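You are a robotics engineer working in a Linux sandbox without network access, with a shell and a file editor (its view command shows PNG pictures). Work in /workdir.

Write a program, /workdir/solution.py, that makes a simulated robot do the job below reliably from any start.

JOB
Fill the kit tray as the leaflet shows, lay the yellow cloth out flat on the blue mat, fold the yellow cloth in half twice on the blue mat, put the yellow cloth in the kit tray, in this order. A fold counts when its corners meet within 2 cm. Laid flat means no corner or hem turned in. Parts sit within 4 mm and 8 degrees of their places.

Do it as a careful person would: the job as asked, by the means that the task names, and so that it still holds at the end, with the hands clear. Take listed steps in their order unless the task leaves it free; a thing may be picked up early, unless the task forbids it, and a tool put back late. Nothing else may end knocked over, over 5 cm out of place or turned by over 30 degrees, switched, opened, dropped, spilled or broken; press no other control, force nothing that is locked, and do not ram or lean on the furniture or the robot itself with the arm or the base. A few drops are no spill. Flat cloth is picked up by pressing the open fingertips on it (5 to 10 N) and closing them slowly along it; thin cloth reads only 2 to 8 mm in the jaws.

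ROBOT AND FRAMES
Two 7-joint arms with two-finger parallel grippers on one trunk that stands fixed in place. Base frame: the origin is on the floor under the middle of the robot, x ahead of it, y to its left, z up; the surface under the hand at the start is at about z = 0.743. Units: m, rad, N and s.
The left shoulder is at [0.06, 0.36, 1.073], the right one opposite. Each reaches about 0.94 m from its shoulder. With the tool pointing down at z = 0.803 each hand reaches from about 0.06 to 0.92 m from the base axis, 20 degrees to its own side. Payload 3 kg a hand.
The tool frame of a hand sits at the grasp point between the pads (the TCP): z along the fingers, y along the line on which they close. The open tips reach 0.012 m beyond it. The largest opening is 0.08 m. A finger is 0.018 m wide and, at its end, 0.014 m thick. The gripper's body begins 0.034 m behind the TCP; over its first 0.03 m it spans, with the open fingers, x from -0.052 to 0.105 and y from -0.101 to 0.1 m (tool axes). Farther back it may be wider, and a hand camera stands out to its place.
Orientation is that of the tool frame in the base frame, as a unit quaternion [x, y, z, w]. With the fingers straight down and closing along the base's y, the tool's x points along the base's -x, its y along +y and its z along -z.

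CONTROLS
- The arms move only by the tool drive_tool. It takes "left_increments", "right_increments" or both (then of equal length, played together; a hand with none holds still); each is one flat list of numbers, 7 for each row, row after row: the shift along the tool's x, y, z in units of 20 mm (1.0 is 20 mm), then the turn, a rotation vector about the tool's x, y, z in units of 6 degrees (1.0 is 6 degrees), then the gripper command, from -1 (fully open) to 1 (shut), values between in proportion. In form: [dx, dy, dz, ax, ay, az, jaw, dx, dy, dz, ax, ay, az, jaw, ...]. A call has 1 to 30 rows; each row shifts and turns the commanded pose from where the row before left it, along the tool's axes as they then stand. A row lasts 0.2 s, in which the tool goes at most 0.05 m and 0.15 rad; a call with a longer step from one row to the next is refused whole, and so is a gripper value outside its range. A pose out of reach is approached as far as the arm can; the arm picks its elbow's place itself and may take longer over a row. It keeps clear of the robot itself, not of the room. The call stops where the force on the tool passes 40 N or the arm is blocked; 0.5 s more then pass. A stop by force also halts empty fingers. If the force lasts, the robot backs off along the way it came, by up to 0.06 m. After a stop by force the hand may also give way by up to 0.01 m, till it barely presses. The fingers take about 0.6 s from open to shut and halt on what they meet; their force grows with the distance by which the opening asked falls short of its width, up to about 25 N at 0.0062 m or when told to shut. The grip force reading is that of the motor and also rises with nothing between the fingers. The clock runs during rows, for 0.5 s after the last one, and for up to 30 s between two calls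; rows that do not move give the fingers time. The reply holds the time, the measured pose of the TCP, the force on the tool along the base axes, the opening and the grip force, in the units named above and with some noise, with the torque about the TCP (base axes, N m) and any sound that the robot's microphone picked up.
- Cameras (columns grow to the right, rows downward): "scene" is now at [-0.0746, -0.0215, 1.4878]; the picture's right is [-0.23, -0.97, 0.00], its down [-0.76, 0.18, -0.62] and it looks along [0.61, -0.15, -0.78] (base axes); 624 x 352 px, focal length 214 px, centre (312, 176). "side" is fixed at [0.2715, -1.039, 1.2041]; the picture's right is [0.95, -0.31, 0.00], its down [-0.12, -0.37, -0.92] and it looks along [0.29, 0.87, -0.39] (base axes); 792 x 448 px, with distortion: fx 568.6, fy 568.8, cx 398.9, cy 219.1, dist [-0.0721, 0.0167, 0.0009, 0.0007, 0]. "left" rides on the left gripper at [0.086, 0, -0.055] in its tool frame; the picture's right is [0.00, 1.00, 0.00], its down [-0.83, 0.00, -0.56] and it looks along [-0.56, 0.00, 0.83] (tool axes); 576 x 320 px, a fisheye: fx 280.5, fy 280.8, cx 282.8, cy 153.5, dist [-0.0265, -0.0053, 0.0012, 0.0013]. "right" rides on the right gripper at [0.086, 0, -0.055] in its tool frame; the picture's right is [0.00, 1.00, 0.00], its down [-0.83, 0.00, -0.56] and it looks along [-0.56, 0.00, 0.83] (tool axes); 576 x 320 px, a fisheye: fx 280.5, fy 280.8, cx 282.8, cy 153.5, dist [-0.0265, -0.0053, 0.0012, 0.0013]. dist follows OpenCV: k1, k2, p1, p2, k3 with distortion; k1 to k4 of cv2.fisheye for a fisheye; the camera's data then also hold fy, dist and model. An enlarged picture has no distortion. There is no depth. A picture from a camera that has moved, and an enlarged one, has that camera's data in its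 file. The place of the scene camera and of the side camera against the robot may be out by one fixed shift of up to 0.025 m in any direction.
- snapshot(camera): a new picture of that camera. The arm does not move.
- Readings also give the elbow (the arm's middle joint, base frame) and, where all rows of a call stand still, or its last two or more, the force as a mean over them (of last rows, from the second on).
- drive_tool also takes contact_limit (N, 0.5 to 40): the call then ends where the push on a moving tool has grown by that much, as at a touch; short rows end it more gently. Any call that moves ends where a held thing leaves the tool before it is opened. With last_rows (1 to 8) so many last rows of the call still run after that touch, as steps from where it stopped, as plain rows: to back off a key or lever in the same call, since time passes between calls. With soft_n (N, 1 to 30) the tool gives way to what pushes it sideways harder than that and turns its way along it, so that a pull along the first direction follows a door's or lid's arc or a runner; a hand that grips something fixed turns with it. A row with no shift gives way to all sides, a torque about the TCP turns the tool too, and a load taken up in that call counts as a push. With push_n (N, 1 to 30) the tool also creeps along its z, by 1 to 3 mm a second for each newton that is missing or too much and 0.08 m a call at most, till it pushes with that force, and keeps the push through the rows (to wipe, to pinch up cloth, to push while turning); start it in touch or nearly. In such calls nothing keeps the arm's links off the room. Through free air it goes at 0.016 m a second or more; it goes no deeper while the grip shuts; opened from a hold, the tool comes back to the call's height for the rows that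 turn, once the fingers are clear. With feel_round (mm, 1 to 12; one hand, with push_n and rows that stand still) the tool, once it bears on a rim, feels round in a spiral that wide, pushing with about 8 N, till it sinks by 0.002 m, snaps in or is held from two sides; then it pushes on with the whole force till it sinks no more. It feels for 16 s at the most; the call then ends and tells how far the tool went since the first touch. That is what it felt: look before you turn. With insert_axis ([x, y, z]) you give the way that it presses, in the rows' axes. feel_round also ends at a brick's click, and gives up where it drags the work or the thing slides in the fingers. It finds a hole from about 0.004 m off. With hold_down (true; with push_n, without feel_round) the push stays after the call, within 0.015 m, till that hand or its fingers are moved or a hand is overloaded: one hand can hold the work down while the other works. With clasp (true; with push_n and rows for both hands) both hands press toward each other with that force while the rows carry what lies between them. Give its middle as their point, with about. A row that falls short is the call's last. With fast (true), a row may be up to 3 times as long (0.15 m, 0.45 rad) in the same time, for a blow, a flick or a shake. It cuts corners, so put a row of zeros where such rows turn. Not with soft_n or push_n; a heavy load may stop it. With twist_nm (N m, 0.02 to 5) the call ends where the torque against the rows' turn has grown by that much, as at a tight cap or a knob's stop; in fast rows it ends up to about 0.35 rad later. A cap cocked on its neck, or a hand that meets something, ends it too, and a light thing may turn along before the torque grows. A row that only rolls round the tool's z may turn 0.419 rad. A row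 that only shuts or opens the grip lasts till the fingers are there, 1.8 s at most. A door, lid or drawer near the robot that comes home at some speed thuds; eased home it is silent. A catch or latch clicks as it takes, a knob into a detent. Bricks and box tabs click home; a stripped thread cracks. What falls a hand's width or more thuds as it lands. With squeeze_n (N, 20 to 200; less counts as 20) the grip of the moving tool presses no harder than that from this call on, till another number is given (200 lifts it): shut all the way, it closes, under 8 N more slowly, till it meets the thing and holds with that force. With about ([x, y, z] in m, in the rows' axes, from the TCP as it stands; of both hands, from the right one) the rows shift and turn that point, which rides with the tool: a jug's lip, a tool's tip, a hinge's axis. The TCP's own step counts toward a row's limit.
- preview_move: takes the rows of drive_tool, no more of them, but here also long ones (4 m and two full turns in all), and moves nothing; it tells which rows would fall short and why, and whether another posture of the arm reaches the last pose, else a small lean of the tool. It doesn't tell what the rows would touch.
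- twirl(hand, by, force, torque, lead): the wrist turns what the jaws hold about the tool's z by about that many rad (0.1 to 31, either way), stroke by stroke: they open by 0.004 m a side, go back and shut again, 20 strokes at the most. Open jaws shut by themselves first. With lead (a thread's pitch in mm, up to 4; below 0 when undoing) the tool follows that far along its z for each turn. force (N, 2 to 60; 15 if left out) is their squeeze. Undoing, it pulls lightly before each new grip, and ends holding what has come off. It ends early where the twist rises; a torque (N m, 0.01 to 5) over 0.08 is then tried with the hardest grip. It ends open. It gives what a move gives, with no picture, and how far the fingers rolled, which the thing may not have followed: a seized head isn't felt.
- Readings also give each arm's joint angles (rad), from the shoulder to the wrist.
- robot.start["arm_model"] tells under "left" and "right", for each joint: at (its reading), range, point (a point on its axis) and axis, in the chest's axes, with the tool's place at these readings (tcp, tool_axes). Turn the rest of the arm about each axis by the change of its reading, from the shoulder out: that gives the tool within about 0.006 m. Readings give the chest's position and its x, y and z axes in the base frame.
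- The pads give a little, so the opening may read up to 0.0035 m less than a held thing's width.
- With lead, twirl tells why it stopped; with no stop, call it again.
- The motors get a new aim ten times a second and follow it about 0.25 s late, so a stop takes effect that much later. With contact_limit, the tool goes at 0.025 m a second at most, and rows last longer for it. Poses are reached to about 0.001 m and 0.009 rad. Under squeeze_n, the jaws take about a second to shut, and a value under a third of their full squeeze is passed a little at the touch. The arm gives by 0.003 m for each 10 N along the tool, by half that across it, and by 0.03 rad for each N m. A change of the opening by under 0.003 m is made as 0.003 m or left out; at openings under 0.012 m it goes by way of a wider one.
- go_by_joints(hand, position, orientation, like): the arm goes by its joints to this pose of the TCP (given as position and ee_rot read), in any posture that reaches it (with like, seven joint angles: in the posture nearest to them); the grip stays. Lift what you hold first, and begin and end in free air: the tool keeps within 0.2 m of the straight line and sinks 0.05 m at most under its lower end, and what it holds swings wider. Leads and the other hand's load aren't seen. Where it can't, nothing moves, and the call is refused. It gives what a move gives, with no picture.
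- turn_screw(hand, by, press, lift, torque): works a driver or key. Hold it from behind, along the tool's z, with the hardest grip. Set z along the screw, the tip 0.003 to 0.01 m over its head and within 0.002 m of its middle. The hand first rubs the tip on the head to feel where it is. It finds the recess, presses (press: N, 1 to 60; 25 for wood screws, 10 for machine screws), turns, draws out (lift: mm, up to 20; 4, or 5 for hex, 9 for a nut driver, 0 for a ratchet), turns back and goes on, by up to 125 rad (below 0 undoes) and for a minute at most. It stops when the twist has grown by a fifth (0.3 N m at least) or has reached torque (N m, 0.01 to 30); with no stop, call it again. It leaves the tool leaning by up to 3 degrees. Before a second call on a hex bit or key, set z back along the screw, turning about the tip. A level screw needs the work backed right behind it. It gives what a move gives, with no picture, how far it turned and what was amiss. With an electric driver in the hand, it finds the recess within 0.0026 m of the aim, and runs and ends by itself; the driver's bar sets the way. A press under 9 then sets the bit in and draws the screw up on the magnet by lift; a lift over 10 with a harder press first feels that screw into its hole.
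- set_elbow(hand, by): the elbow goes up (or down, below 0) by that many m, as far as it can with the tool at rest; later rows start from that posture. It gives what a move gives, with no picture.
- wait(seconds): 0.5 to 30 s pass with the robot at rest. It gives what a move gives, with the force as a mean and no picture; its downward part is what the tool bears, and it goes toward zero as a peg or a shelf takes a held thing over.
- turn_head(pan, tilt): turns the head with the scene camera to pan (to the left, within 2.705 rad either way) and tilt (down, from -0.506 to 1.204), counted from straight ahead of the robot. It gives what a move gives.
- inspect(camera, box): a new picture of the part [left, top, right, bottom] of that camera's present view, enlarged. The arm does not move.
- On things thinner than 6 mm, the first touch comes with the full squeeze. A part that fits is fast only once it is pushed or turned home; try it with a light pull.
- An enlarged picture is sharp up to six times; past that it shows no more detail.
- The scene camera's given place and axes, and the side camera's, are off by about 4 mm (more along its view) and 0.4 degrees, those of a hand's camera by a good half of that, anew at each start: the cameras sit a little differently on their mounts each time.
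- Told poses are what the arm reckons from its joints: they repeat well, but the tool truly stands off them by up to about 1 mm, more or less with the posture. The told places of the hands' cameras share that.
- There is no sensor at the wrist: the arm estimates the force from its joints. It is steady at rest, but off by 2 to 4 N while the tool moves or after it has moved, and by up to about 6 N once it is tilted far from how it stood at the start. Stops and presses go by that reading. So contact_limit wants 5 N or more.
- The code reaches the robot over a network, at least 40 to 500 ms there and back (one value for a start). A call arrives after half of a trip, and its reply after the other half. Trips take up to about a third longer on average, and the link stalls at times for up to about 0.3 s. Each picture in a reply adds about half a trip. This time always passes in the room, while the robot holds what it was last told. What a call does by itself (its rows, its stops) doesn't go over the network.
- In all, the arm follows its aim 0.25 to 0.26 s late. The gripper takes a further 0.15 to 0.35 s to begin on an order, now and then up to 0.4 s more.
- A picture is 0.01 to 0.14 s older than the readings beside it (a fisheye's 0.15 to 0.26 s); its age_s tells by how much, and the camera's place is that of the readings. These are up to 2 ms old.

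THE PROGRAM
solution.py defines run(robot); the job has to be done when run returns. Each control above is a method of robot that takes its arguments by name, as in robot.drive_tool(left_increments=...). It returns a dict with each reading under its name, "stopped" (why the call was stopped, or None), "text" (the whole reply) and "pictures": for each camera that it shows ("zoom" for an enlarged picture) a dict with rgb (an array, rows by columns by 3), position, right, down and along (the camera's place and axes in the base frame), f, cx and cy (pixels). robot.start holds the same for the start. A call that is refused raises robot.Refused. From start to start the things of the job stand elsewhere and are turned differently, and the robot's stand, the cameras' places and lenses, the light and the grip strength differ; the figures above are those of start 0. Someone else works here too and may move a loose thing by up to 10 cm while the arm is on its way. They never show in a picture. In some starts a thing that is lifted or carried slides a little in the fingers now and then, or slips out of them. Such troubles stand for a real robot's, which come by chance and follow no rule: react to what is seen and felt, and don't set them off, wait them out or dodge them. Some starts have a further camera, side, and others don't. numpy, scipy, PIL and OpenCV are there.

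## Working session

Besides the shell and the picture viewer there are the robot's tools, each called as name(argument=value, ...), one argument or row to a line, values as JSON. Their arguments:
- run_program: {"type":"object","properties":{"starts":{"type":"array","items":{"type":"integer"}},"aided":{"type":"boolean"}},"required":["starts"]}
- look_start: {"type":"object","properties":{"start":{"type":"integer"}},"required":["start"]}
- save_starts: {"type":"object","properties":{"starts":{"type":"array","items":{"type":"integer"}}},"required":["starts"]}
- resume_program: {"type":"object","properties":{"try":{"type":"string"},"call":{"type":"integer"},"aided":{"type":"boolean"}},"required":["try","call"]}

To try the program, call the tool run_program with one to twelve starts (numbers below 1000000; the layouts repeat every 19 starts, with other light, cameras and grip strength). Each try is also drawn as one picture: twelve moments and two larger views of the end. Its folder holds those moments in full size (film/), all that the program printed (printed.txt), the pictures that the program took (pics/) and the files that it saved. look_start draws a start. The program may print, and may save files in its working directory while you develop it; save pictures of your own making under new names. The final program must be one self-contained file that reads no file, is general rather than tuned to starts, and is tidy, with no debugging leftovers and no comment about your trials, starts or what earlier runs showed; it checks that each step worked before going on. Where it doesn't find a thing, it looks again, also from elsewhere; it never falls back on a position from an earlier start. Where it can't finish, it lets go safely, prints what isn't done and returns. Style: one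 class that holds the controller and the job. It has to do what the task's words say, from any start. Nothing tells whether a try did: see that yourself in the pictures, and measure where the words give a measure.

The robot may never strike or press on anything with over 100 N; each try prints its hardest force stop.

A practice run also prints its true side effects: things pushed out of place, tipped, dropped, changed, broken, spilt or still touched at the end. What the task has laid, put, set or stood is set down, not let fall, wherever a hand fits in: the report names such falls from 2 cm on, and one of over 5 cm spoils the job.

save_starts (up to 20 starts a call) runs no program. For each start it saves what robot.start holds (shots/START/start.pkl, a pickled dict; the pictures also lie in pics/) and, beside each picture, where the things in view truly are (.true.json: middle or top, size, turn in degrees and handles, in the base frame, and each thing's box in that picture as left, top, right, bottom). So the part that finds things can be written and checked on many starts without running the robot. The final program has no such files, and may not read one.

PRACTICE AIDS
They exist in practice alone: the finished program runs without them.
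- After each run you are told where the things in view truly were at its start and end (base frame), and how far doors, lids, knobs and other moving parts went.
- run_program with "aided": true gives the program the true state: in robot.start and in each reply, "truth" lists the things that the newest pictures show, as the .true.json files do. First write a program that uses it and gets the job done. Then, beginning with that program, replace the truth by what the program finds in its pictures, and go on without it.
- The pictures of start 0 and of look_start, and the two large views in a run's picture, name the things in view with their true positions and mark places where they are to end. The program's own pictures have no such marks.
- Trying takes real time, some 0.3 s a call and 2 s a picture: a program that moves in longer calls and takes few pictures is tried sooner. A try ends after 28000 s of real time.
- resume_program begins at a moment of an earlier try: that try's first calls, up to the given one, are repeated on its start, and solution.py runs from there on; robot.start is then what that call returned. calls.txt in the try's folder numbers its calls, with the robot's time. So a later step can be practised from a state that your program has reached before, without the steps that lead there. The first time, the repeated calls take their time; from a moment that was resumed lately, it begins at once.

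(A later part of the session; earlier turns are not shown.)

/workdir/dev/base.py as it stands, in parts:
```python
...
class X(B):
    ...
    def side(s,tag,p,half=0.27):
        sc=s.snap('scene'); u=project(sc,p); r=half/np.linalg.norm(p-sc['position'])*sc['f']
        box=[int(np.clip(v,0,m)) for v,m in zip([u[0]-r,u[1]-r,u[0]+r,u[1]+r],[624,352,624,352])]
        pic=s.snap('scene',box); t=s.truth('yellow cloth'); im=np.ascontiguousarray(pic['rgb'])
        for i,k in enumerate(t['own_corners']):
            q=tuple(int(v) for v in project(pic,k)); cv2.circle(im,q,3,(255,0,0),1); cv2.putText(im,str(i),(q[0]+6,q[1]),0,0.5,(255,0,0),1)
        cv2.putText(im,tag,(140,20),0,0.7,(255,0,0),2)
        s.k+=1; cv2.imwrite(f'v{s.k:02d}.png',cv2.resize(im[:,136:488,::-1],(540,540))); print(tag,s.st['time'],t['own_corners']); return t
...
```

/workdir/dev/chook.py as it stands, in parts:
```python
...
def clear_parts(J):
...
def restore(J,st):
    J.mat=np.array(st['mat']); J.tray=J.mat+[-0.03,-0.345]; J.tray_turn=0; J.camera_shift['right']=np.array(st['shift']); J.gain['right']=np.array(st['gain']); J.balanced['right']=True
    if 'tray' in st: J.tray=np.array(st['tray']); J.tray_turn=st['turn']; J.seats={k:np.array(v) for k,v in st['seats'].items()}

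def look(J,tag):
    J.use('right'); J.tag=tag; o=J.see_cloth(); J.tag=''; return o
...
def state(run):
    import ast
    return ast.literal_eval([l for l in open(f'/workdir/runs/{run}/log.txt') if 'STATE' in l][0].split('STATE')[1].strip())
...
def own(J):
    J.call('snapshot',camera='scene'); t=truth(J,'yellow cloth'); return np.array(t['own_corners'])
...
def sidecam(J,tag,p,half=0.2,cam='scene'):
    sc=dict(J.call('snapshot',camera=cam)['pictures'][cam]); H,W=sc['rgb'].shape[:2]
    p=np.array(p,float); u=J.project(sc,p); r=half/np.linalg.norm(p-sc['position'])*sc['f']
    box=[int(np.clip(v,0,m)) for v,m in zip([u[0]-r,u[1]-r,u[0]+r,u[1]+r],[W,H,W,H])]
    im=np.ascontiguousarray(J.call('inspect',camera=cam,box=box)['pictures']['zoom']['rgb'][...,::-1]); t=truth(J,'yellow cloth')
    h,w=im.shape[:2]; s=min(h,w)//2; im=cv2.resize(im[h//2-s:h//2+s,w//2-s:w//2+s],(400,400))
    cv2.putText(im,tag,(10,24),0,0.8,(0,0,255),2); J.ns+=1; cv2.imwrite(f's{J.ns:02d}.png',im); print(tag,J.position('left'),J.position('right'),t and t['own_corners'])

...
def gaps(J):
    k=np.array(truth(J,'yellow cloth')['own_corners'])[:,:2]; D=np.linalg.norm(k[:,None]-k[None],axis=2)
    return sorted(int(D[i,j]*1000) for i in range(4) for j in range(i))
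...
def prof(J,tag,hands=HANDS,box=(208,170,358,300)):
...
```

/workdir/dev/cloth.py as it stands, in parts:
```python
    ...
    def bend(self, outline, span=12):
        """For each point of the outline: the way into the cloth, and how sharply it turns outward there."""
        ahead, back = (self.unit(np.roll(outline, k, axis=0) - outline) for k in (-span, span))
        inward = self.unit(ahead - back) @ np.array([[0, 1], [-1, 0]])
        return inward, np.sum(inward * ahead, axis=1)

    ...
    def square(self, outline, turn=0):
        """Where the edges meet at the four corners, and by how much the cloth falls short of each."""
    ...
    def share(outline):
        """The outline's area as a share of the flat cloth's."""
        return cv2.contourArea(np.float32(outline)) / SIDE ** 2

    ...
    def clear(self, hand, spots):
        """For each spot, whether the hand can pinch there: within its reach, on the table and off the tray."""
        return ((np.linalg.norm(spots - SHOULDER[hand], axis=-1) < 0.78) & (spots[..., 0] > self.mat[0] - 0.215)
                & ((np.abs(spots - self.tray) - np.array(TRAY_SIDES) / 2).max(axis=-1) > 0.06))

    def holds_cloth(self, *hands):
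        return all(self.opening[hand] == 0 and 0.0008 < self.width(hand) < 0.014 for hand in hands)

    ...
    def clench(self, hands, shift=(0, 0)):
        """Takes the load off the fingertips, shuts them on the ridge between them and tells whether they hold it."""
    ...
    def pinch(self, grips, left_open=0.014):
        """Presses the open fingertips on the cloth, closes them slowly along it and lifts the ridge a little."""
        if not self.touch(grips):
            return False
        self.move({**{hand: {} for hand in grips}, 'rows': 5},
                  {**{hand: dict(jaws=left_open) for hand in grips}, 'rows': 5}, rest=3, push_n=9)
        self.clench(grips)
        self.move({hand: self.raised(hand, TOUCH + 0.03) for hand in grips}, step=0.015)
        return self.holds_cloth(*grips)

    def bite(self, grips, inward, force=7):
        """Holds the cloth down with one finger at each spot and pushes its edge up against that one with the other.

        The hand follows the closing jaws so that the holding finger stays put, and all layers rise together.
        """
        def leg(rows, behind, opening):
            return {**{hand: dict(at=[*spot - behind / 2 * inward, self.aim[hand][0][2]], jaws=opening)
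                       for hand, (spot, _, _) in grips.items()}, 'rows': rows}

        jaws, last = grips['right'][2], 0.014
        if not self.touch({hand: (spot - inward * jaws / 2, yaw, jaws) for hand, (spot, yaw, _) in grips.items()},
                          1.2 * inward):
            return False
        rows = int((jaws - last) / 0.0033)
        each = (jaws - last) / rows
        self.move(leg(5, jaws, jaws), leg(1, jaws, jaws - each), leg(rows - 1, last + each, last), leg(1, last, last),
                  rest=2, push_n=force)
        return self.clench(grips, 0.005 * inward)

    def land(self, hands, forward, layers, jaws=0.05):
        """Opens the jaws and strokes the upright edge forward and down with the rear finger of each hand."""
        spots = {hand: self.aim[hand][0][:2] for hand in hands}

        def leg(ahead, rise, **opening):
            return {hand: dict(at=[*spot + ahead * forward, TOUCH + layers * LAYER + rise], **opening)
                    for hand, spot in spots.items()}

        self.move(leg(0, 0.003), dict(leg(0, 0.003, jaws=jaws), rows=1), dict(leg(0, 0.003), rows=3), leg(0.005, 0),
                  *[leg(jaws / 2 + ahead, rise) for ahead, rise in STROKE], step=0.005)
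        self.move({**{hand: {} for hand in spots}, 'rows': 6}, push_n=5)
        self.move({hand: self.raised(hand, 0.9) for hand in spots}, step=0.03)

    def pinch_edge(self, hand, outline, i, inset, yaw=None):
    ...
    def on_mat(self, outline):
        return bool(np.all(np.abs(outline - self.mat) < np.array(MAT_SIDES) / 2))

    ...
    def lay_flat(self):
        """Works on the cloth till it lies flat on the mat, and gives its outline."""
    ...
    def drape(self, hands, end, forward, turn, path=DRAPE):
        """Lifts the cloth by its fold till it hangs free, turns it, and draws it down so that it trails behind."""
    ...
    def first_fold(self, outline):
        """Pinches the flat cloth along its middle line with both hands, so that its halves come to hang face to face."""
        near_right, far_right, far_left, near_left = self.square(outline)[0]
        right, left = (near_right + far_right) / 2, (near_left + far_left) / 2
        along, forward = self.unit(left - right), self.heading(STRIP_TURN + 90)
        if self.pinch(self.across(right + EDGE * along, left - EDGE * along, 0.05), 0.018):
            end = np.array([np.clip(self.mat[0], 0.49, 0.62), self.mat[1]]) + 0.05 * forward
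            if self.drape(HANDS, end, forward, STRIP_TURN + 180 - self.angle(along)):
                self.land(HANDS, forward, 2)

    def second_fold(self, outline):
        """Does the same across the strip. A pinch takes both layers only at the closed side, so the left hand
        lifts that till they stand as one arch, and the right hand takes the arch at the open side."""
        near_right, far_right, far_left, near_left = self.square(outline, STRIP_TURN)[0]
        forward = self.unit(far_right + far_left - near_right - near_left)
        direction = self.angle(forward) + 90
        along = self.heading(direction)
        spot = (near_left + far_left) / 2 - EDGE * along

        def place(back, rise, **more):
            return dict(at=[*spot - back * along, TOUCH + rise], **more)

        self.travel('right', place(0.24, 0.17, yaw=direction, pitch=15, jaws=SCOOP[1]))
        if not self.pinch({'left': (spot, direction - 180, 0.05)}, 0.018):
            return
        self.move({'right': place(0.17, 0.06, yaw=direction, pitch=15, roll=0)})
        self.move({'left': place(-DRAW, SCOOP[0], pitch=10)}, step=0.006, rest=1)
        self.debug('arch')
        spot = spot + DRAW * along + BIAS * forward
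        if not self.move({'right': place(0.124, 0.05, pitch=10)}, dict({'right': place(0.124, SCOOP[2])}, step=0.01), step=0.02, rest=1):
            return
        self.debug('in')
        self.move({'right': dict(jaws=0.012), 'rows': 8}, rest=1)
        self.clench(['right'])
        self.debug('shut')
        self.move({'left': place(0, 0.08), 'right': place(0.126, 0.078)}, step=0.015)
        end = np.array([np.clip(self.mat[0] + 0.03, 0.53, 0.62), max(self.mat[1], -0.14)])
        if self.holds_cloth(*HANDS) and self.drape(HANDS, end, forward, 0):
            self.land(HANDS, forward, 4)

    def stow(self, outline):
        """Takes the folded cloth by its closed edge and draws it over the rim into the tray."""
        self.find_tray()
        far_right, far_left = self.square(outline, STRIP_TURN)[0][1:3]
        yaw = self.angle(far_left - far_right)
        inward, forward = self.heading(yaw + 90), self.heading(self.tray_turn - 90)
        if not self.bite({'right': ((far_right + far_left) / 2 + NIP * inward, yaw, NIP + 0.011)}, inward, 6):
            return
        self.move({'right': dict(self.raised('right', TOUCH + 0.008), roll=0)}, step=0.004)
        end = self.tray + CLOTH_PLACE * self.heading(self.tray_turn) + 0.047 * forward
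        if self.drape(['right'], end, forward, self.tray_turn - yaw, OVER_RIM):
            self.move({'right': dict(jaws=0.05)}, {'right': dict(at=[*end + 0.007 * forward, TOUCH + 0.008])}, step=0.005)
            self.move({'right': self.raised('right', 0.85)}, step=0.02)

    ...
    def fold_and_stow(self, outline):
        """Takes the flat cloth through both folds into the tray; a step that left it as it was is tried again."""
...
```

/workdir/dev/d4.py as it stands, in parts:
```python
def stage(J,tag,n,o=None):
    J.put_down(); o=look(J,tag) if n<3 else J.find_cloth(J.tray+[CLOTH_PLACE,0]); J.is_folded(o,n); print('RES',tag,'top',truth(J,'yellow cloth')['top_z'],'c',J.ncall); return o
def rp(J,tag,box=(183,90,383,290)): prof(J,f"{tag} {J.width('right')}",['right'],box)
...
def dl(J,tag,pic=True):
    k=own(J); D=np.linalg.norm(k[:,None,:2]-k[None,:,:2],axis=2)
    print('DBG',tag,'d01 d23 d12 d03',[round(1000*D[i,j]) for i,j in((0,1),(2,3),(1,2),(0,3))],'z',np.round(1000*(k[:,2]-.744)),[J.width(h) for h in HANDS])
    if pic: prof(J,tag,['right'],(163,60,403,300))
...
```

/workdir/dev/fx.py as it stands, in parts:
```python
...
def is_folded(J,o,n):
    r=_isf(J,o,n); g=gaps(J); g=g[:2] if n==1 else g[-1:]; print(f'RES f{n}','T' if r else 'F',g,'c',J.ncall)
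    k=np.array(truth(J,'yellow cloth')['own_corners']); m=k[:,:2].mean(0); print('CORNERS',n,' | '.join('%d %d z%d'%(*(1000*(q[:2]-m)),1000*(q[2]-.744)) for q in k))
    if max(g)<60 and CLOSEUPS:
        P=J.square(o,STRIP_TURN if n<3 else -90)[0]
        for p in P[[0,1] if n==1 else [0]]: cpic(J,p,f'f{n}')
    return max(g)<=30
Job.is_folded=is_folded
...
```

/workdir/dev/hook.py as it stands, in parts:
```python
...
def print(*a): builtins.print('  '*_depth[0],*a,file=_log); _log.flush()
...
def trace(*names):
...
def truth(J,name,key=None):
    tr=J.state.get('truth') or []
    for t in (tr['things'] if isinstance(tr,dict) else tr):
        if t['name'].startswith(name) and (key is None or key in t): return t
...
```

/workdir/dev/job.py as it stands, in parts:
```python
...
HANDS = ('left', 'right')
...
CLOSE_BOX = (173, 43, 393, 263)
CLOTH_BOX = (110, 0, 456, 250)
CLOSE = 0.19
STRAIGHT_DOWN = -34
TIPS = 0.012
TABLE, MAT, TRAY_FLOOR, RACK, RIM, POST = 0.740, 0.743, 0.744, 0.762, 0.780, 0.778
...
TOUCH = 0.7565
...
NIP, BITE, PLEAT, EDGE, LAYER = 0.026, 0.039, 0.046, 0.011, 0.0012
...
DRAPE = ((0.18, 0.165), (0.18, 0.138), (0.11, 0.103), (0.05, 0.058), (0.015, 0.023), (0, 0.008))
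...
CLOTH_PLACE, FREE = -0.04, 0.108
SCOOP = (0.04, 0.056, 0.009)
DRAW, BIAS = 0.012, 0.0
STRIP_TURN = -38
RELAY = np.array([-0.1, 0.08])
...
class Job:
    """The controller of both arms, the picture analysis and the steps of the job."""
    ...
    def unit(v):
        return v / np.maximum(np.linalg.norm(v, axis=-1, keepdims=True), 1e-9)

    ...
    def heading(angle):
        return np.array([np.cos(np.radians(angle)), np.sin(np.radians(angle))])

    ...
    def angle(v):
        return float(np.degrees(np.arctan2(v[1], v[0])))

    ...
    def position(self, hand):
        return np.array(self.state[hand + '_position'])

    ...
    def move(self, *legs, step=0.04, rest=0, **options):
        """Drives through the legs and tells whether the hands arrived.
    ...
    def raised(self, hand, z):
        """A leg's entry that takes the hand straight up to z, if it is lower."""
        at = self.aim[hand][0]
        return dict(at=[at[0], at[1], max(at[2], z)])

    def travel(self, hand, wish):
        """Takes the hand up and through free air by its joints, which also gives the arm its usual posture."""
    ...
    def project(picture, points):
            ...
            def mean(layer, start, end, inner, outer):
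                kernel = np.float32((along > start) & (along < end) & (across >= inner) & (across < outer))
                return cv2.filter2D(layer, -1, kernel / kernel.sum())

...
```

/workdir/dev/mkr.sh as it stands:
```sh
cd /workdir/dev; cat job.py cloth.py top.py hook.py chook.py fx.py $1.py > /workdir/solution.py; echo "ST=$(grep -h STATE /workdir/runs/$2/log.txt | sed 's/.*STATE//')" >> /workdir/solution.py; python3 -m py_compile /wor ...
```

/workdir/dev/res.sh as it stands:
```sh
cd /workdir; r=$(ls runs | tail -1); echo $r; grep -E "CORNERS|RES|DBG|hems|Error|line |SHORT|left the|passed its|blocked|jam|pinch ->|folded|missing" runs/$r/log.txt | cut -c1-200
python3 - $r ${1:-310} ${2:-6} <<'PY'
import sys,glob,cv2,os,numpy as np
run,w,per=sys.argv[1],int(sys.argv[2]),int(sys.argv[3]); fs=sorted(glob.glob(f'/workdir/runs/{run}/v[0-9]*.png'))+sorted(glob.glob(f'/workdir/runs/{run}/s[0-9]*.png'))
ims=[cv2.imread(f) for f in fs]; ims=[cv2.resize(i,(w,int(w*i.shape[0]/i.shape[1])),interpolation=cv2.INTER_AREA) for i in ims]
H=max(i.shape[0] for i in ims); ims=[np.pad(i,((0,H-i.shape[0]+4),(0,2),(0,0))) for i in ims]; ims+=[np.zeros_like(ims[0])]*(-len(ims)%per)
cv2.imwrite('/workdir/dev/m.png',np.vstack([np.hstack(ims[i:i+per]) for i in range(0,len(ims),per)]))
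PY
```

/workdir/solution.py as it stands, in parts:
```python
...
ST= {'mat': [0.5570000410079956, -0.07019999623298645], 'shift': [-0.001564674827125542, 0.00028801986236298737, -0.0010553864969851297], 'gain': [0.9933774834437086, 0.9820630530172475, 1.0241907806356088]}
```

```bash
cd /workdir/dev; cat > ed.py <<'E'
s=open('cloth.py').read()
def rep(a,b):
    global s
    assert a in s,a
    s=s.replace(a,b)
rep("""        self.move({**{hand: {} for hand in grips}, 'rows': 5},
                  {**{hand: dict(jaws=left_open) for hand in grips}, 'rows': 5}, rest=3, push_n=9)
""","""        for force in (9, 6):
            if self.move({**{hand: dict(jaws=self.width(hand)) for hand in grips}, 'rows': 1},
                         {**{hand: {} for hand in grips}, 'rows': 4},
                         {**{hand: dict(jaws=left_open) for hand in grips}, 'rows': 5}, rest=3, push_n=force):
                break
""")
rep("def bite(self, grips, inward, force=7):","def bite(self, grips, inward, force=7, lean=1.2):")
rep("""                          1.2 * inward):
            return False
        rows = int((jaws - last) / 0.0033)
        each = (jaws - last) / rows
        self.move(leg(5, jaws, jaws), leg(1, jaws, jaws - each), leg(rows - 1, last + each, last), leg(1, last, last),
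                  rest=2, push_n=force)
""","""                          lean * inward):
            return False
        for force in (force, 4, 4):
            rows = int((jaws - last) / 0.0033)
            each = (jaws - last) / max(rows, 1)
            if rows < 2 or self.move(leg(1, jaws, jaws), leg(4, jaws, jaws), leg(1, jaws, jaws - each),
                                     leg(rows - 1, last + each, last), leg(1, last, last), rest=2, push_n=force):
                break
            jaws = min(self.width(hand) for hand in grips)
""")
a=s.index("    def second_fold(self"); b=s.index("    def stow(self")
s=s[:a]+'''    def arch_height(self, foot, across):
        """How high the opening is that the right hand's camera sees in the hem at the foot, and how wide."""
        picture = self.picture('right', ARCH_BOX)
        sideways, up = np.meshgrid(np.arange(-45, 46) / 1000, np.arange(-15, 61) / 1000)
        points = np.dstack([foot + sideways[..., None] * across, MAT + up])
        rgb = cv2.remap(picture['rgb'], np.float32(self.project(picture, points)) - 0.5, None, cv2.INTER_LINEAR)
        hem = up[np.argmax(rgb[..., 0] > 1.5 * rgb[..., 2] + 12, axis=0), 0]
        hem -= (hem[:8].mean() + hem[-8:].mean()) / 2
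        return hem.max(), (hem > hem.max() / 2).sum() / 1000

    def second_fold(self, outline):
        """Does the same across the strip. A pinch takes both layers only at the closed side, so the left hand
        draws that away till they rise as one steep arch, and the right hand takes the arch at the open side."""
        near_right, far_right, far_left, near_left = self.square(outline, STRIP_TURN)[0]
        forward = self.unit(far_right + far_left - near_right - near_left)
        direction = self.angle(forward) + 90
        along = self.heading(direction)
        spot = (near_left + far_left) / 2 - EDGE * along

        def place(back, rise, **more):
            return dict(at=[*spot - back * along, TOUCH + rise], **more)

        self.travel('right', place(0.24, 0.17, yaw=direction, pitch=15, jaws=0.05))
        if not self.pinch({'left': (spot, direction - 180, 0.05)}, 0.018):
            return
        self.move({'left': place(0, 0.04, pitch=10), 'right': place(0.17, 0.06, yaw=direction, pitch=15, roll=0)})
        for draw in (0.012, 0.007, 0.007, 0.008, 0.01, 0.012):
            spot = spot + draw * along
            self.move({'left': place(0, 0.04), 'right': place(0.17, 0.06)}, step=0.006, rest=2)
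            height, width = self.arch_height(spot - 0.137 * along, forward)
            print('arch', height, width)
            self.debug('arch')
            if height > 0.029 or height > 0.018 and width < 0.018:
                break
        else:
            return
        rise = np.clip(height - 0.013, 0.015, 0.025)
        if not self.move({'right': place(0.124, 0.055, pitch=10)}, dict({'right': place(0.124, rise)}, step=0.01),
                         step=0.02, rest=1):
            return
        self.debug('in')
        self.move({'right': dict(jaws=0.012), 'rows': 8}, rest=1)
        self.clench(['right'])
        self.debug('shut')
        self.move({'left': place(0, 0.08), 'right': place(0.126, 0.078)}, step=0.015)
        end = np.array([np.clip(self.mat[0] + 0.03, 0.53, 0.62), max(self.mat[1], -0.14)])
        if self.holds_cloth(*HANDS) and self.drape(HANDS, end, forward, 0):
            self.land(HANDS, forward, 4)

'''+s[b:]
open('cloth.py','w').write(s)
s=open('job.py').read()
rep("SCOOP = (0.04, 0.056, 0.009)\nDRAW, BIAS = 0.012, 0.0\n","")
rep("CLOTH_BOX = (110, 0, 456, 250)\n","CLOTH_BOX = (110, 0, 456, 250)\nARCH_BOX = (163, 60, 403, 300)\n")
open('job.py','w').write(s)
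E
python3 ed.py
cp y.py d4.py; cat >> d4.py <<'E'
Job.debug=lambda J,tag:dl(J,tag,False) if tag in('arch','shut','down') else None
def land(J,hands,forward,layers,jaws=0.04):
    spots={h:J.aim[h][0][:2] for h in hands}
    leg=lambda a,r,**k:{h:dict(at=[*p+a*forward,TOUCH+layers*LAYER+r],**k) for h,p in spots.items()}
    J.move(leg(0,0.003),dict(leg(0,0.003,jaws=jaws),rows=1),dict(leg(0,0.003),rows=3),step=0.005); rp(J,'open')
    J.move({h:J.raised(h,0.81) for h in hands},step=0.02); rp(J,'up'); J.move({h:J.raised(h,0.9) for h in hands},step=0.03)
    sidecam(J,'side',[*np.mean(list(spots.values()),0),0.75],0.13,'side')
Job.land=land
def dev(J):
    restore(J,ST); o=look(J,'F1'); J.second_fold(o); stage(J,'F2',2)
E
sed -i 's/grep -E "CORNERS/grep -E "arch|CORNERS/' res.sh; sh mkr.sh d4 104_start51
```

```text
(no output)
```

resume_program(
  try="111_start51",
  call=137,
  aided=true,
)

```text
start 51: the program ran to its end; ended at 403 s after 37 calls; force stops 0; side effects: none; picture: runs/135_start51/film.png
truly, at the start (base frame, m): green service fuse middle [0.515, 0.286, 0.765], turned -145.0 degrees; red service fuse middle [0.492, 0.34, 0.765], turned 35.0 degrees; blue service fuse middle [0.385, 0.276, 0.765], turned 121.0 degrees; yellow service fuse middle [0.453, 0.168, 0.765], turned 53.0 degrees; purple tape roll middle [0.441, 0.429, 0.749], turned -129.0 degrees; yellow cloth middle [0.649, 0.293, 0.757], its own corners [[0.666, 0.39, 0.741], [0.646, 0.3, 0.741], [0.603, 0.157, 0.741], [0.578, 0.321, 0.742]], 26% lying open; blue mat top [0.56, -0.07, 0.743], turned -90.0 degrees; kit tray top [0.49, -0.415, 0.744], turned -90.0 degrees
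truly, at the end (base frame, m): green service fuse middle [0.558, 0.608, 0.765], turned 135.0 degrees; red service fuse middle [0.502, 0.61, 0.765], turned -20.0 degrees; blue service fuse middle [0.439, 0.609, 0.765], turned 46.0 degrees; yellow service fuse middle [0.381, 0.609, 0.765], turned -16.0 degrees; purple tape roll middle [0.627, 0.608, 0.749], turned 131.0 degrees; yellow cloth middle [0.547, -0.047, 0.748], its own corners [[0.461, -0.076, 0.744], [0.45, -0.067, 0.756], [0.449, -0.061, 0.744], [0.456, -0.057, 0.745]], 26% lying open; blue mat top [0.56, -0.07, 0.743], turned -90.0 degrees; kit tray top [0.49, -0.415, 0.744], turned -90.0 degrees
```

```bash
cd /workdir/dev; sh res.sh 380 5
```

```text
135_start51
 pinch -> True [0.0025]
 arch 0.027937499999999997 0.024
 DBG arch d01 d23 d12 d03 [250, 252, 4, 2] z [ 2. 11.  0.  0.] [0.0025, 0.05]
 arch 0.0331875 0.02
 DBG arch d01 d23 d12 d03 [239, 241, 4, 3] z [ 2. 11.  0.  0.] [0.0025, 0.05]
 DBG shut d01 d23 d12 d03 [219, 224, 6, 3] z [ 1. 11.  0.  0.] [0.0025, 0.0035]
 DBG down d01 d23 d12 d03 [15, 7, 6, 21] z [ 0. 12.  0.  1.] [0.0025, 0.0035]
 folded 2 0.1486 0.1496 0.964 [10.  1.  5.  1.] [146. 145. 146. 149.]
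 RES f2 T [19] c 37
 CORNERS 2 7 -10 z0 | -4 -1 z12 | -5 4 z0 | 2 8 z1
 RES F2 top 0.772 c 37
```

View /workdir/dev/m.png

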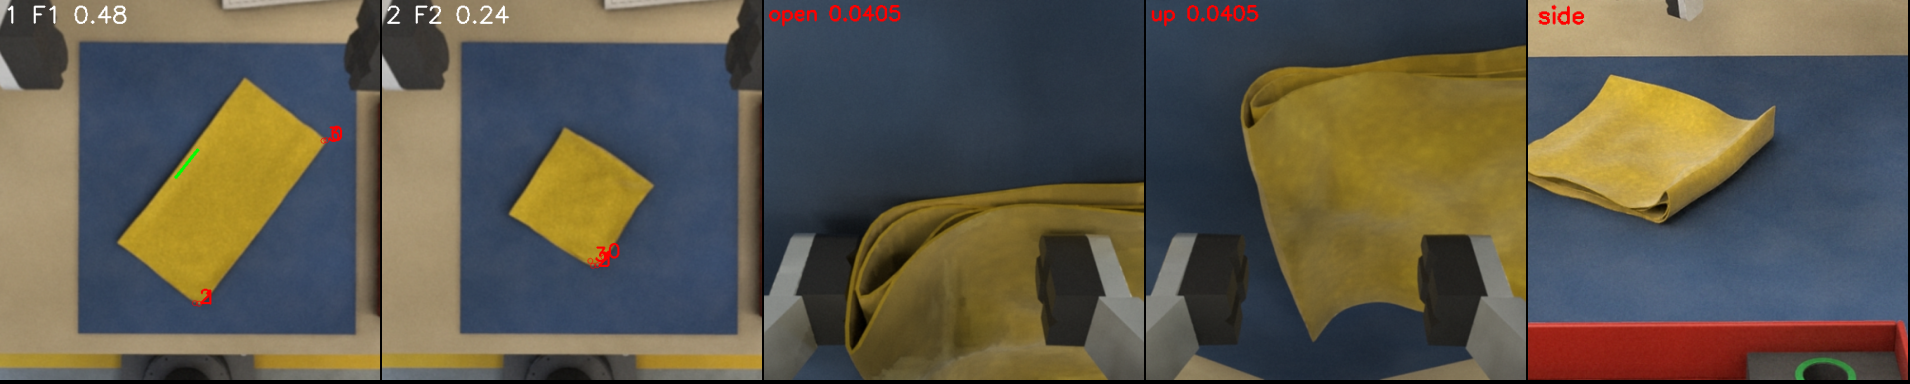

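```bash
cd /workdir/dev; cp y.py d4.py; cat >> d4.py <<'E'
Job.debug=lambda J,tag:None
def hf(J,tag,f):
    k=own(J); m=(J.position('left')+J.position('right'))[:2]/2; a=(k[:,:2]-m)@f; b=(k[:,:2]-m)@J.heading(J.angle(f)+90); D=np.linalg.norm(k[:,None,:2]-k[None,:,:2],axis=2).max()
    print('DBG',tag,'fwd',np.round(1000*a),'side',np.round(1000*b),'z',np.round(1000*(k[:,2]-.744)),'gap',round(1000*D))
def drape(J,hands,end,forward,turn):
    st={h:J.aim[h][0][:2] for h in hands}; mid=np.mean(list(st.values()),0); al=J.heading(J.angle(forward)+90)
    def leg(back,rise,roll=0,wide=0): return {h:dict(at=[*end-back*forward+p-mid+wide*J.unit(p-mid),TOUCH+rise],roll=-roll*(J.heading(J.aim[h][1][0]+90)@forward)) for h,p in st.items()}
    J.move({h:J.raised(h,TOUCH+0.165) for h in hands},leg(0.18,0.165),step=0.03,rest=2); hf(J,'up',forward)
    J.move(*[leg(*p) for p in DRAPE[1:4]]); hf(J,'v0 mid',forward); J.move(*[leg(*p) for p in DRAPE[4:]]); hf(J,'v0',forward)
    J.move(leg(-0.03,0.008),step=0.015); hf(J,'+30',forward); rp(J,'+30')
    J.move(leg(-0.035,0.012,16),leg(-0.05,0.012,16),step=0.015); hf(J,'roll',forward); rp(J,'roll')
    J.move(leg(0.05,0.1),leg(0.18,0.165,0,0.003),step=0.04,rest=2); hf(J,'up wide',forward); rp(J,'up wide',(143,20,423,300))
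    J.move(*[leg(*p,0,0.003) for p in DRAPE[1:]]); hf(J,'v0 wide',forward)
    J.move(leg(0.05,0.1),leg(0.2,0.165),step=0.04,rest=2)
    J.move(*[leg(*p) for p in ((0.2,0.14,0),(0.13,0.11,8),(0.06,0.06,16),(0.025,0.025,16),(0,0.014,16),(-0.02,0.012,16))],step=0.05); hf(J,'v2',forward)
    return True
Job.drape=drape
_land=Job.land
def land(J,hands,forward,layers):
    J.move({h:dict(roll=0) for h in hands}); _land(J,hands,forward,layers); hf(J,'landed',forward)
Job.land=land
def dev(J):
    restore(J,ST); o=look(J,'F1'); J.second_fold(o)
E
sh mkr.sh d4 104_start51
```

```text
(no output)
```

resume_program(
  try="111_start51",
  call=137,
  aided=true,
)

```text
start 51: the program ran to its end; ended at 411 s after 43 calls; force stops 0; side effects: none; picture: runs/136_start51/film.png
truly, at the start (base frame, m): green service fuse middle [0.515, 0.286, 0.765], turned -145.0 degrees; red service fuse middle [0.492, 0.34, 0.765], turned 35.0 degrees; blue service fuse middle [0.385, 0.276, 0.765], turned 121.0 degrees; yellow service fuse middle [0.453, 0.168, 0.765], turned 53.0 degrees; purple tape roll middle [0.441, 0.429, 0.749], turned -129.0 degrees; yellow cloth middle [0.649, 0.293, 0.757], its own corners [[0.666, 0.39, 0.741], [0.646, 0.3, 0.741], [0.603, 0.157, 0.741], [0.578, 0.321, 0.742]], 26% lying open; blue mat top [0.56, -0.07, 0.743], turned -90.0 degrees; kit tray top [0.49, -0.415, 0.744], turned -90.0 degrees
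truly, at the end (base frame, m): green service fuse middle [0.558, 0.608, 0.765], turned 135.0 degrees; red service fuse middle [0.502, 0.61, 0.765], turned -20.0 degrees; blue service fuse middle [0.439, 0.609, 0.765], turned 46.0 degrees; yellow service fuse middle [0.381, 0.609, 0.765], turned -16.0 degrees; purple tape roll middle [0.627, 0.608, 0.749], turned 131.0 degrees; yellow cloth middle [0.564, -0.061, 0.746], its own corners [[0.474, -0.09, 0.744], [0.473, -0.084, 0.757], [0.465, -0.074, 0.744], [0.467, -0.076, 0.744]], 27% lying open; blue mat top [0.56, -0.07, 0.743], turned -90.0 degrees; kit tray top [0.49, -0.415, 0.744], turned -90.0 degrees; kit tray middle [0.53, -0.415, 0.76], turned -90.0 degrees; service kit leaflet middle [0.933, -0.275, 0.873], turned -84.0 degrees
```

```bash
cd /workdir/dev; sh res.sh 450 4
```

```text
136_start51
 pinch -> True [0.0025]
 arch 0.028374999999999997 0.025
 arch 0.0303125 0.018
 DBG up fwd [ 10. -34. -10.  -9.] side [-78. -70. -77. -74.] z [50. 56. 45. 46.] gap 45
 DBG v0 mid fwd [-70. -88. -91. -83.] side [-84. -89. -88. -81.] z [ 0. 10.  0.  0.] gap 21
 DBG v0 fwd [ -98. -105. -114. -107.] side [-84. -87. -85. -80.] z [ 0. 12.  0.  0.] gap 16
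 DBG +30 fwd [ -98. -106. -114. -108.] side [-87. -86. -86. -81.] z [ 0. 12.  0.  0.] gap 16
 DBG roll fwd [-106. -113. -121. -117.] side [-87. -84. -84. -79.] z [ 0. 12.  0.  0.] gap 15
 DBG up wide fwd [ 17. -21.  -4.  -3.] side [-82. -88. -78. -79.] z [51. 60. 43. 44.] gap 38
 DBG v0 wide fwd [-100. -109. -119. -115.] side [-87. -80. -79. -77.] z [ 0. 13.  0.  0.] gap 21
 DBG v2 fwd [-106. -112. -123. -120.] side [-83. -78. -78. -77.] z [ 0. 13.  0.  0.] gap 18
 DBG landed fwd [-154. -159. -171. -168.] side [-84. -80. -77. -78.] z [ 0. 13.  0.  0.] gap 18
```

View /workdir/dev/m.png

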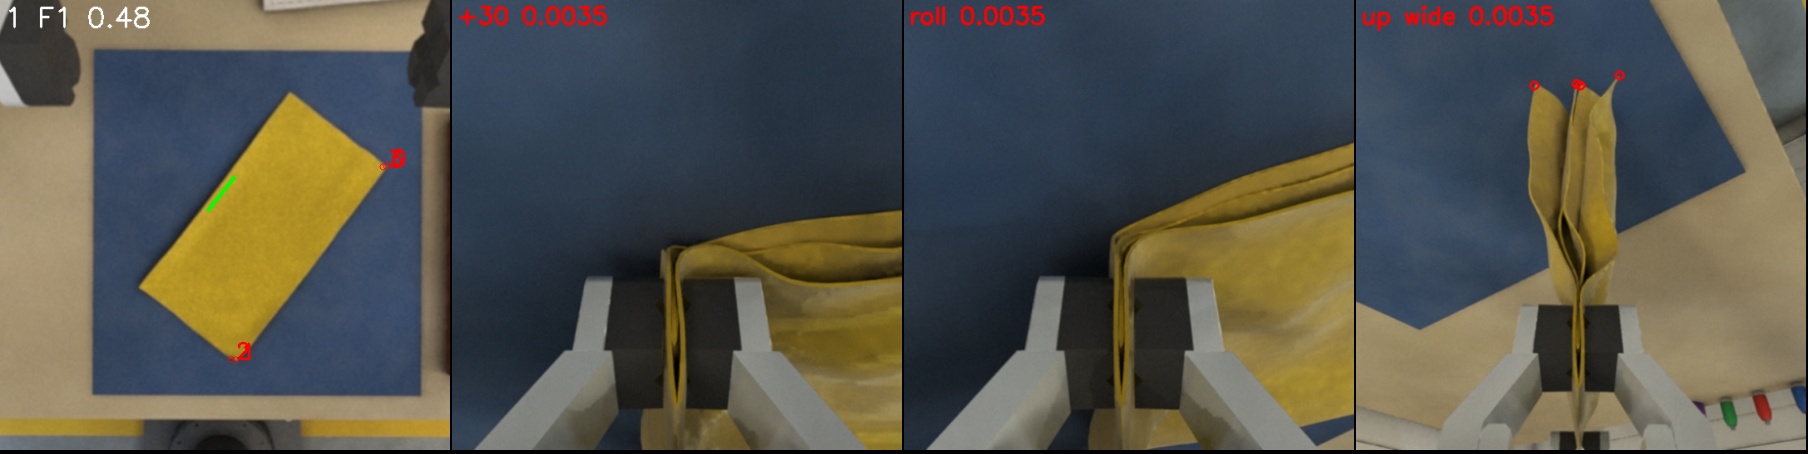

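```bash
cd /workdir; sed -n '136,160p' runs/136_start51/calls.txt | tr '\n' ';'; cd dev; cat >> y.py <<'E'
def hf(J,tag,f):
    k=own(J); m=(J.position('left')+J.position('right'))[:2]/2; a=(k[:,:2]-m)@f; b=(k[:,:2]-m)@J.heading(J.angle(f)+90); D=np.linalg.norm(k[:,None,:2]-k[None,:,:2],axis=2).max()
    print('DBG',tag,'fwd',np.round(1000*a),'side',np.round(1000*b),'z',np.round(1000*(k[:,2]-.744)),'gap',round(1000*D),[J.width(h) for h in HANDS])
def grab(J,rise,jaws=0.05,lift=0.04,back=0.124,drop=0.0):
    restore(J,ST); J.opening['right']=0.05; direction=J.aim['right'][1][0]; along=J.heading(direction); forward=J.heading(direction-90); spot=J.aim['left'][0][:2].copy()
    J.aim['left']=(J.aim['left'][0],(direction-180,10,0),J.aim['left'][2])
    P=lambda b,r,**m: dict(at=[*spot-b*along,TOUCH+r],**m)
    J.move({'left':P(0,lift),'right':P(back,0.055,pitch=10,jaws=jaws)},dict({'right':P(back,rise)},step=0.01),step=0.02,rest=1); rp(J,'in')
    J.move({'right':dict(jaws=0.012),'rows':8},rest=1); J.clench(['right']); rp(J,'shut'); dl(J,'shut',False)
    J.move({'left':P(0,0.08),'right':P(back+0.002,0.078-drop)},step=0.015)
    st={h:J.aim[h][0][:2] for h in HANDS}; mid=np.mean(list(st.values()),0); end=np.array([0.59,-0.07])
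    leg=lambda b,r:{h:dict(at=[*end-b*forward+p-mid,TOUCH+max(r-drop*(h=='right'),0.008)]) for h,p in st.items()}
    J.move({h:J.raised(h,TOUCH+0.165-drop*(h=='right')) for h in HANDS},leg(0.18,0.165),step=0.03,rest=2); hf(J,'up',forward)
    J.move(*[leg(*p) for p in DRAPE[1:]]); hf(J,'down',forward); rp(J,'down')
E
```

```text
136 338.4 s drive_tool;137 338.5 s inspect;138 339.4 s go_by_joints;139 340.2 s drive_tool;140 340.3 s inspect;141 341.8 s drive_tool;142 344.9 s go_by_joints;143 350.4 s drive_tool;144 354.7 s drive_tool;145 357.3 s drive_tool;146 358.3 s drive_tool;147 359.9 s drive_tool;148 361.3 s drive_tool;149 361.5 s inspect;150 362.9 s drive_tool;151 363.0 s inspect;152 365.3 s drive_tool;153 370.0 s drive_tool;154 376.6 s drive_tool;155 378.1 s drive_tool;156 380.9 s drive_tool;157 381.0 s snapshot;158 382.6 s drive_tool;159 382.7 s snapshot;160 384.0 s drive_tool;
```

```bash
cd /workdir/dev; cp y.py d4.py; cat >> d4.py <<'E'
def dev(J): grab(J,0.006,0.046,drop=0.01)
E
sh mkr.sh d4 104_start51
```

```text
(no output)
```

resume_program(
  try="136_start51",
  call=151,
  aided=true,
)

```text
start 51: the program ran to its end; ended at 385 s after 12 calls; force stops 0; side effects: sk cloth is still touched; picture: runs/137_start51/film.png
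truly, at the start (base frame, m): green service fuse middle [0.515, 0.286, 0.765], turned -145.0 degrees; red service fuse middle [0.492, 0.34, 0.765], turned 35.0 degrees; blue service fuse middle [0.385, 0.276, 0.765], turned 121.0 degrees; yellow service fuse middle [0.453, 0.168, 0.765], turned 53.0 degrees; purple tape roll middle [0.441, 0.429, 0.749], turned -129.0 degrees; yellow cloth middle [0.649, 0.293, 0.757], its own corners [[0.666, 0.39, 0.741], [0.646, 0.3, 0.741], [0.603, 0.157, 0.741], [0.578, 0.321, 0.742]], 26% lying open; blue mat top [0.56, -0.07, 0.743], turned -90.0 degrees; kit tray top [0.49, -0.415, 0.744], turned -90.0 degrees
truly, at the end (base frame, m): green service fuse middle [0.558, 0.608, 0.765], turned 135.0 degrees; red service fuse middle [0.502, 0.61, 0.765], turned -20.0 degrees; blue service fuse middle [0.439, 0.609, 0.765], turned 46.0 degrees; yellow service fuse middle [0.381, 0.609, 0.765], turned -16.0 degrees; purple tape roll middle [0.627, 0.608, 0.749], turned 131.0 degrees; yellow cloth middle [0.551, -0.052, 0.752], its own corners [[0.476, -0.097, 0.744], [0.463, -0.086, 0.756], [0.46, -0.083, 0.744], [0.472, -0.082, 0.746]], 22% lying open; blue mat top [0.56, -0.07, 0.743], turned -90.0 degrees; kit tray top [0.49, -0.415, 0.744], turned -90.0 degrees; kit tray middle [0.53, -0.415, 0.76], turned -90.0 degrees; service kit leaflet middle [0.933, -0.275, 0.873], turned -84.0 degrees
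```

```bash
cd /workdir/dev; sh res.sh 400 4; cp m.png m1.png; cp y.py d4.py; cat >> d4.py <<'E'
def dev(J): grab(J,0.012,0.046,drop=0.005)
E
sh mkr.sh d4 104_start51
```

```text
137_start51
 DBG shut d01 d23 d12 d03 [197, 200, 4, 2] z [ 1. 10.  0.  0.] [0.0025, 0.0035]
 DBG up fwd [ 29. -10.  12.  13.] side [-70. -78. -74. -72.] z [57. 59. 49. 51.] gap 40 [0.0025, 0.0035]
 DBG down fwd [-73. -90. -94. -86.] side [-92. -91. -91. -82.] z [ 0. 12.  0.  2.] gap 21 [0.0025, 0.0037]
```

resume_program(
  try="136_start51",
  call=151,
  aided=true,
)

```text
start 51: the program ran to its end; ended at 383 s after 12 calls; force stops 0; side effects: sk cloth is still touched; picture: runs/138_start51/film.png
truly, at the start (base frame, m): green service fuse middle [0.515, 0.286, 0.765], turned -145.0 degrees; red service fuse middle [0.492, 0.34, 0.765], turned 35.0 degrees; blue service fuse middle [0.385, 0.276, 0.765], turned 121.0 degrees; yellow service fuse middle [0.453, 0.168, 0.765], turned 53.0 degrees; purple tape roll middle [0.441, 0.429, 0.749], turned -129.0 degrees; yellow cloth middle [0.649, 0.293, 0.757], its own corners [[0.666, 0.39, 0.741], [0.646, 0.3, 0.741], [0.603, 0.157, 0.741], [0.578, 0.321, 0.742]], 26% lying open; blue mat top [0.56, -0.07, 0.743], turned -90.0 degrees; kit tray top [0.49, -0.415, 0.744], turned -90.0 degrees
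truly, at the end (base frame, m): green service fuse middle [0.558, 0.608, 0.765], turned 135.0 degrees; red service fuse middle [0.502, 0.61, 0.765], turned -20.0 degrees; blue service fuse middle [0.439, 0.609, 0.765], turned 46.0 degrees; purple tape roll middle [0.627, 0.608, 0.749], turned 131.0 degrees; yellow cloth middle [0.551, -0.051, 0.75], its own corners [[0.475, -0.097, 0.744], [0.463, -0.082, 0.756], [0.46, -0.079, 0.744], [0.467, -0.076, 0.744]], 22% lying open; blue mat top [0.56, -0.07, 0.743], turned -90.0 degrees; kit tray top [0.49, -0.415, 0.744], turned -90.0 degrees; kit tray middle [0.53, -0.415, 0.76], turned -90.0 degrees; service kit leaflet middle [0.933, -0.275, 0.873], turned -84.0 degrees
```

```bash
cd /workdir/dev; sh res.sh 400 4; python3 -c "
import cv2,numpy as np; cv2.imwrite('m.png',np.vstack([cv2.imread('m1.png'),cv2.imread('m.png')]))"
```

```text
138_start51
 DBG shut d01 d23 d12 d03 [197, 201, 3, 4] z [ 1. 10.  0.  0.] [0.0025, 0.004]
 DBG up fwd [ 24. -12.   9.   9.] side [-77. -76. -71. -78.] z [59. 56. 47. 53.] gap 36 [0.0025, 0.004]
 DBG down fwd [-74. -93. -97. -93.] side [-92. -88. -87. -81.] z [ 0. 12.  0.  0.] gap 23 [0.0025, 0.004]
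```

View /workdir/dev/m.png

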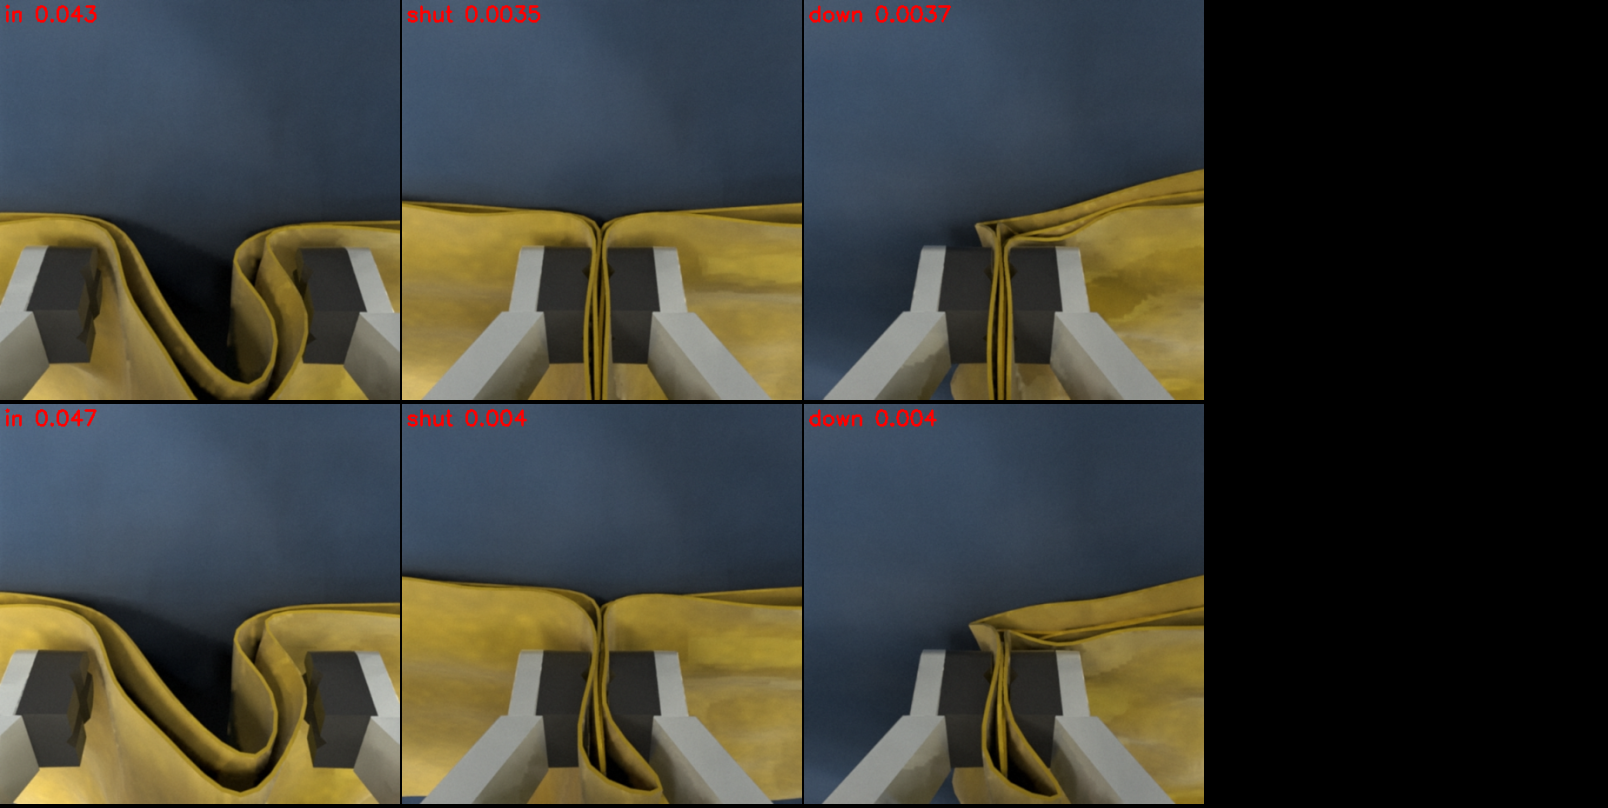

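```bash
cd /workdir/dev; cat > ed.py <<'E'
s=open('cloth.py').read()
def rep(a,b):
    global s
    assert a in s,a
    s=s.replace(a,b)
rep("""        self.move({**{hand: {} for hand in spots}, 'rows': 6}, push_n=5)
        self.move({hand: self.raised(hand, 0.9) for hand in spots}, step=0.03)
""","""        if layers < 4:
            self.move({**{hand: {} for hand in spots}, 'rows': 6}, push_n=5)
        self.move({hand: self.raised(hand, 0.9) for hand in spots}, step=0.03)
""")
rep("""        if not self.bite({'right': ((far_right + far_left) / 2 + NIP * inward, yaw, NIP + 0.011)}, inward, 6):
            return
""","""        self.bite({'right': ((far_right + far_left) / 2 + NIP * inward, yaw, NIP + 0.014)}, inward, 5, 4)
        if not 0.0028 < self.width('right') < 0.012:
            self.land(['right'], -inward, 4)
            return
""")
rep("        rise = np.clip(height - 0.013, 0.015, 0.025)\n","        rise = np.clip(height - 0.011, 0.016, 0.026)\n")
rep("end = np.array([np.clip(self.mat[0], 0.49, 0.62), self.mat[1]]) + 0.05 * forward","end = np.array([np.clip(self.mat[0], 0.5, 0.62), self.mat[1] + 0.01 + 0.02 * (self.mat[0] < 0.53)]) + 0.05 * forward")
open('cloth.py','w').write(s)
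s=open('fx.py').read()
rep("g=gaps(J); g=g[:2]","g=gaps(J); wide=g[2]>200; g=g[:2]")
rep("return max(g)<=30","return max(g)<=30 and (n>1 or wide)")
s+='''
def hf(J,tag,f):
    k=own(J); hs=[h for h in HANDS if J.aim[h][0][2]<1.0]; m=np.mean([J.position(h)[:2] for h in hs],0); a=(k[:,:2]-m)@f; b=(k[:,:2]-m)@J.heading(J.angle(f)+90); D=np.linalg.norm(k[:,None,:2]-k[None,:,:2],axis=2).max()
    o=getattr(J,'order',[0,1,2,3]); print('DBG',tag,'fwd',np.round(1000*a[o]),'side',np.round(1000*b[o]),'z',np.round(1000*(k[o,2]-.744)),'gap',round(1000*D),[J.width(h) for h in hs])
_dr=Job.drape
def drape(J,hands,end,forward,*a):
    J.fw=forward; return _dr(J,hands,end,forward,*a)
Job.drape=drape
_ff=Job.first_fold
def first_fold(J,o):
    k=own(J); J.top=list(np.argsort(k[:,0])[:2]); J.fw=None; return _ff(J,o)
Job.first_fold=first_fold
_sf=Job.second_fold
def second_fold(J,o):
    k=own(J); f=J.heading(STRIP_TURN); J.fw=f; top=getattr(J,'top',[0,1]); low=[i for i in range(4) if i not in top]
    t=sorted(top,key=lambda i:-k[i,:2]@f); l=sorted(low,key=lambda i:-k[i,:2]@f); J.order=[t[0],l[0],l[1],t[1]]
    m=k[:,:2].mean(0); print('DBG strip fwd',np.round(1000*(k[J.order,:2]-m)@f),'side',np.round(1000*(k[J.order,:2]-m)@J.heading(STRIP_TURN+90)),'z',np.round(1000*(k[J.order,2]-.744)))
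    _sf(J,o); hf(J,'landed',J.fw)
Job.second_fold=second_fold
def debug(J,tag):
    if tag=='arch': return
    if tag!='in': hf(J,tag,J.fw if J.fw is not None else J.heading(0))
    if tag in('in','shut') or tag=='down' and J.width('right')>0.0026: prof(J,f"{tag} {J.width('right')}",['right'],(183,90,383,290))
Job.debug=debug
'''
open('fx.py','w').write(s)
E
python3 ed.py; sed -i '/^def hf(J,tag,f)/,+2d' y.py
cat > d6.py <<'E'
trace('spin','unfold','turn_over','smooth','unroll','first_fold','second_fold','stow','fetch')
_pe=Job.pinch_edge
def pinch_edge(J,hand,o,i,inset,yaw=None):
    if hand=='left':
        k=np.array(truth(J,'yellow cloth')['own_corners'])[:,:2]; best=None
        for q in k:
            d=np.linalg.norm(o-q,axis=1); j=int(np.argmin(d)); sc=J.bend(o)[1][j]-40*d[j]
            if d[j]<0.014 and J.clear('left',o[j]) and sc>0.1 and (best is None or sc>best[0]): best=(sc,j)
        if best: i=best[1]; inset=0.027
    return _pe(J,hand,o,i,inset,yaw)
Job.pinch_edge=pinch_edge
def dev(J):
    clear_parts(J); J.t0=J.state['time']; print('RES start t',int(J.t0),'c',J.ncall)
    _fl=J.flatness
    def fl(o):
        if J.state['time']>J.t0+CAP-120 and J.share(o)<0.8 or J.state['time']>J.t0+CAP+60: raise LookupError('time')
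        r=_fl(o)
        return 0.95 if J.state['time']>J.t0+CAP-60 and J.share(o)>0.89 and J.on_mat(o) and J.square(o)[1].max()<0.016 else r
    J.flatness=fl
    try:
        while True: print('RES done' if J.fold_and_stow(J.lay_flat()) else 'RES redo')
    except LookupError as e: print('Not done',e)
CAP=450
E
cp y.py d4.py; cat >> d4.py <<'E'
Job.debug=debug
def dev(J):
    restore(J,ST); o=look(J,'F1'); J.second_fold(o); o=stage(J,'F2',2); sidecam(J,'side',[*o.mean(0),0.75],0.13,'side'); J.stow(o); stage(J,'T',3)
E
sh mkr.sh d4 104_start51
```

```text
(no output)
```

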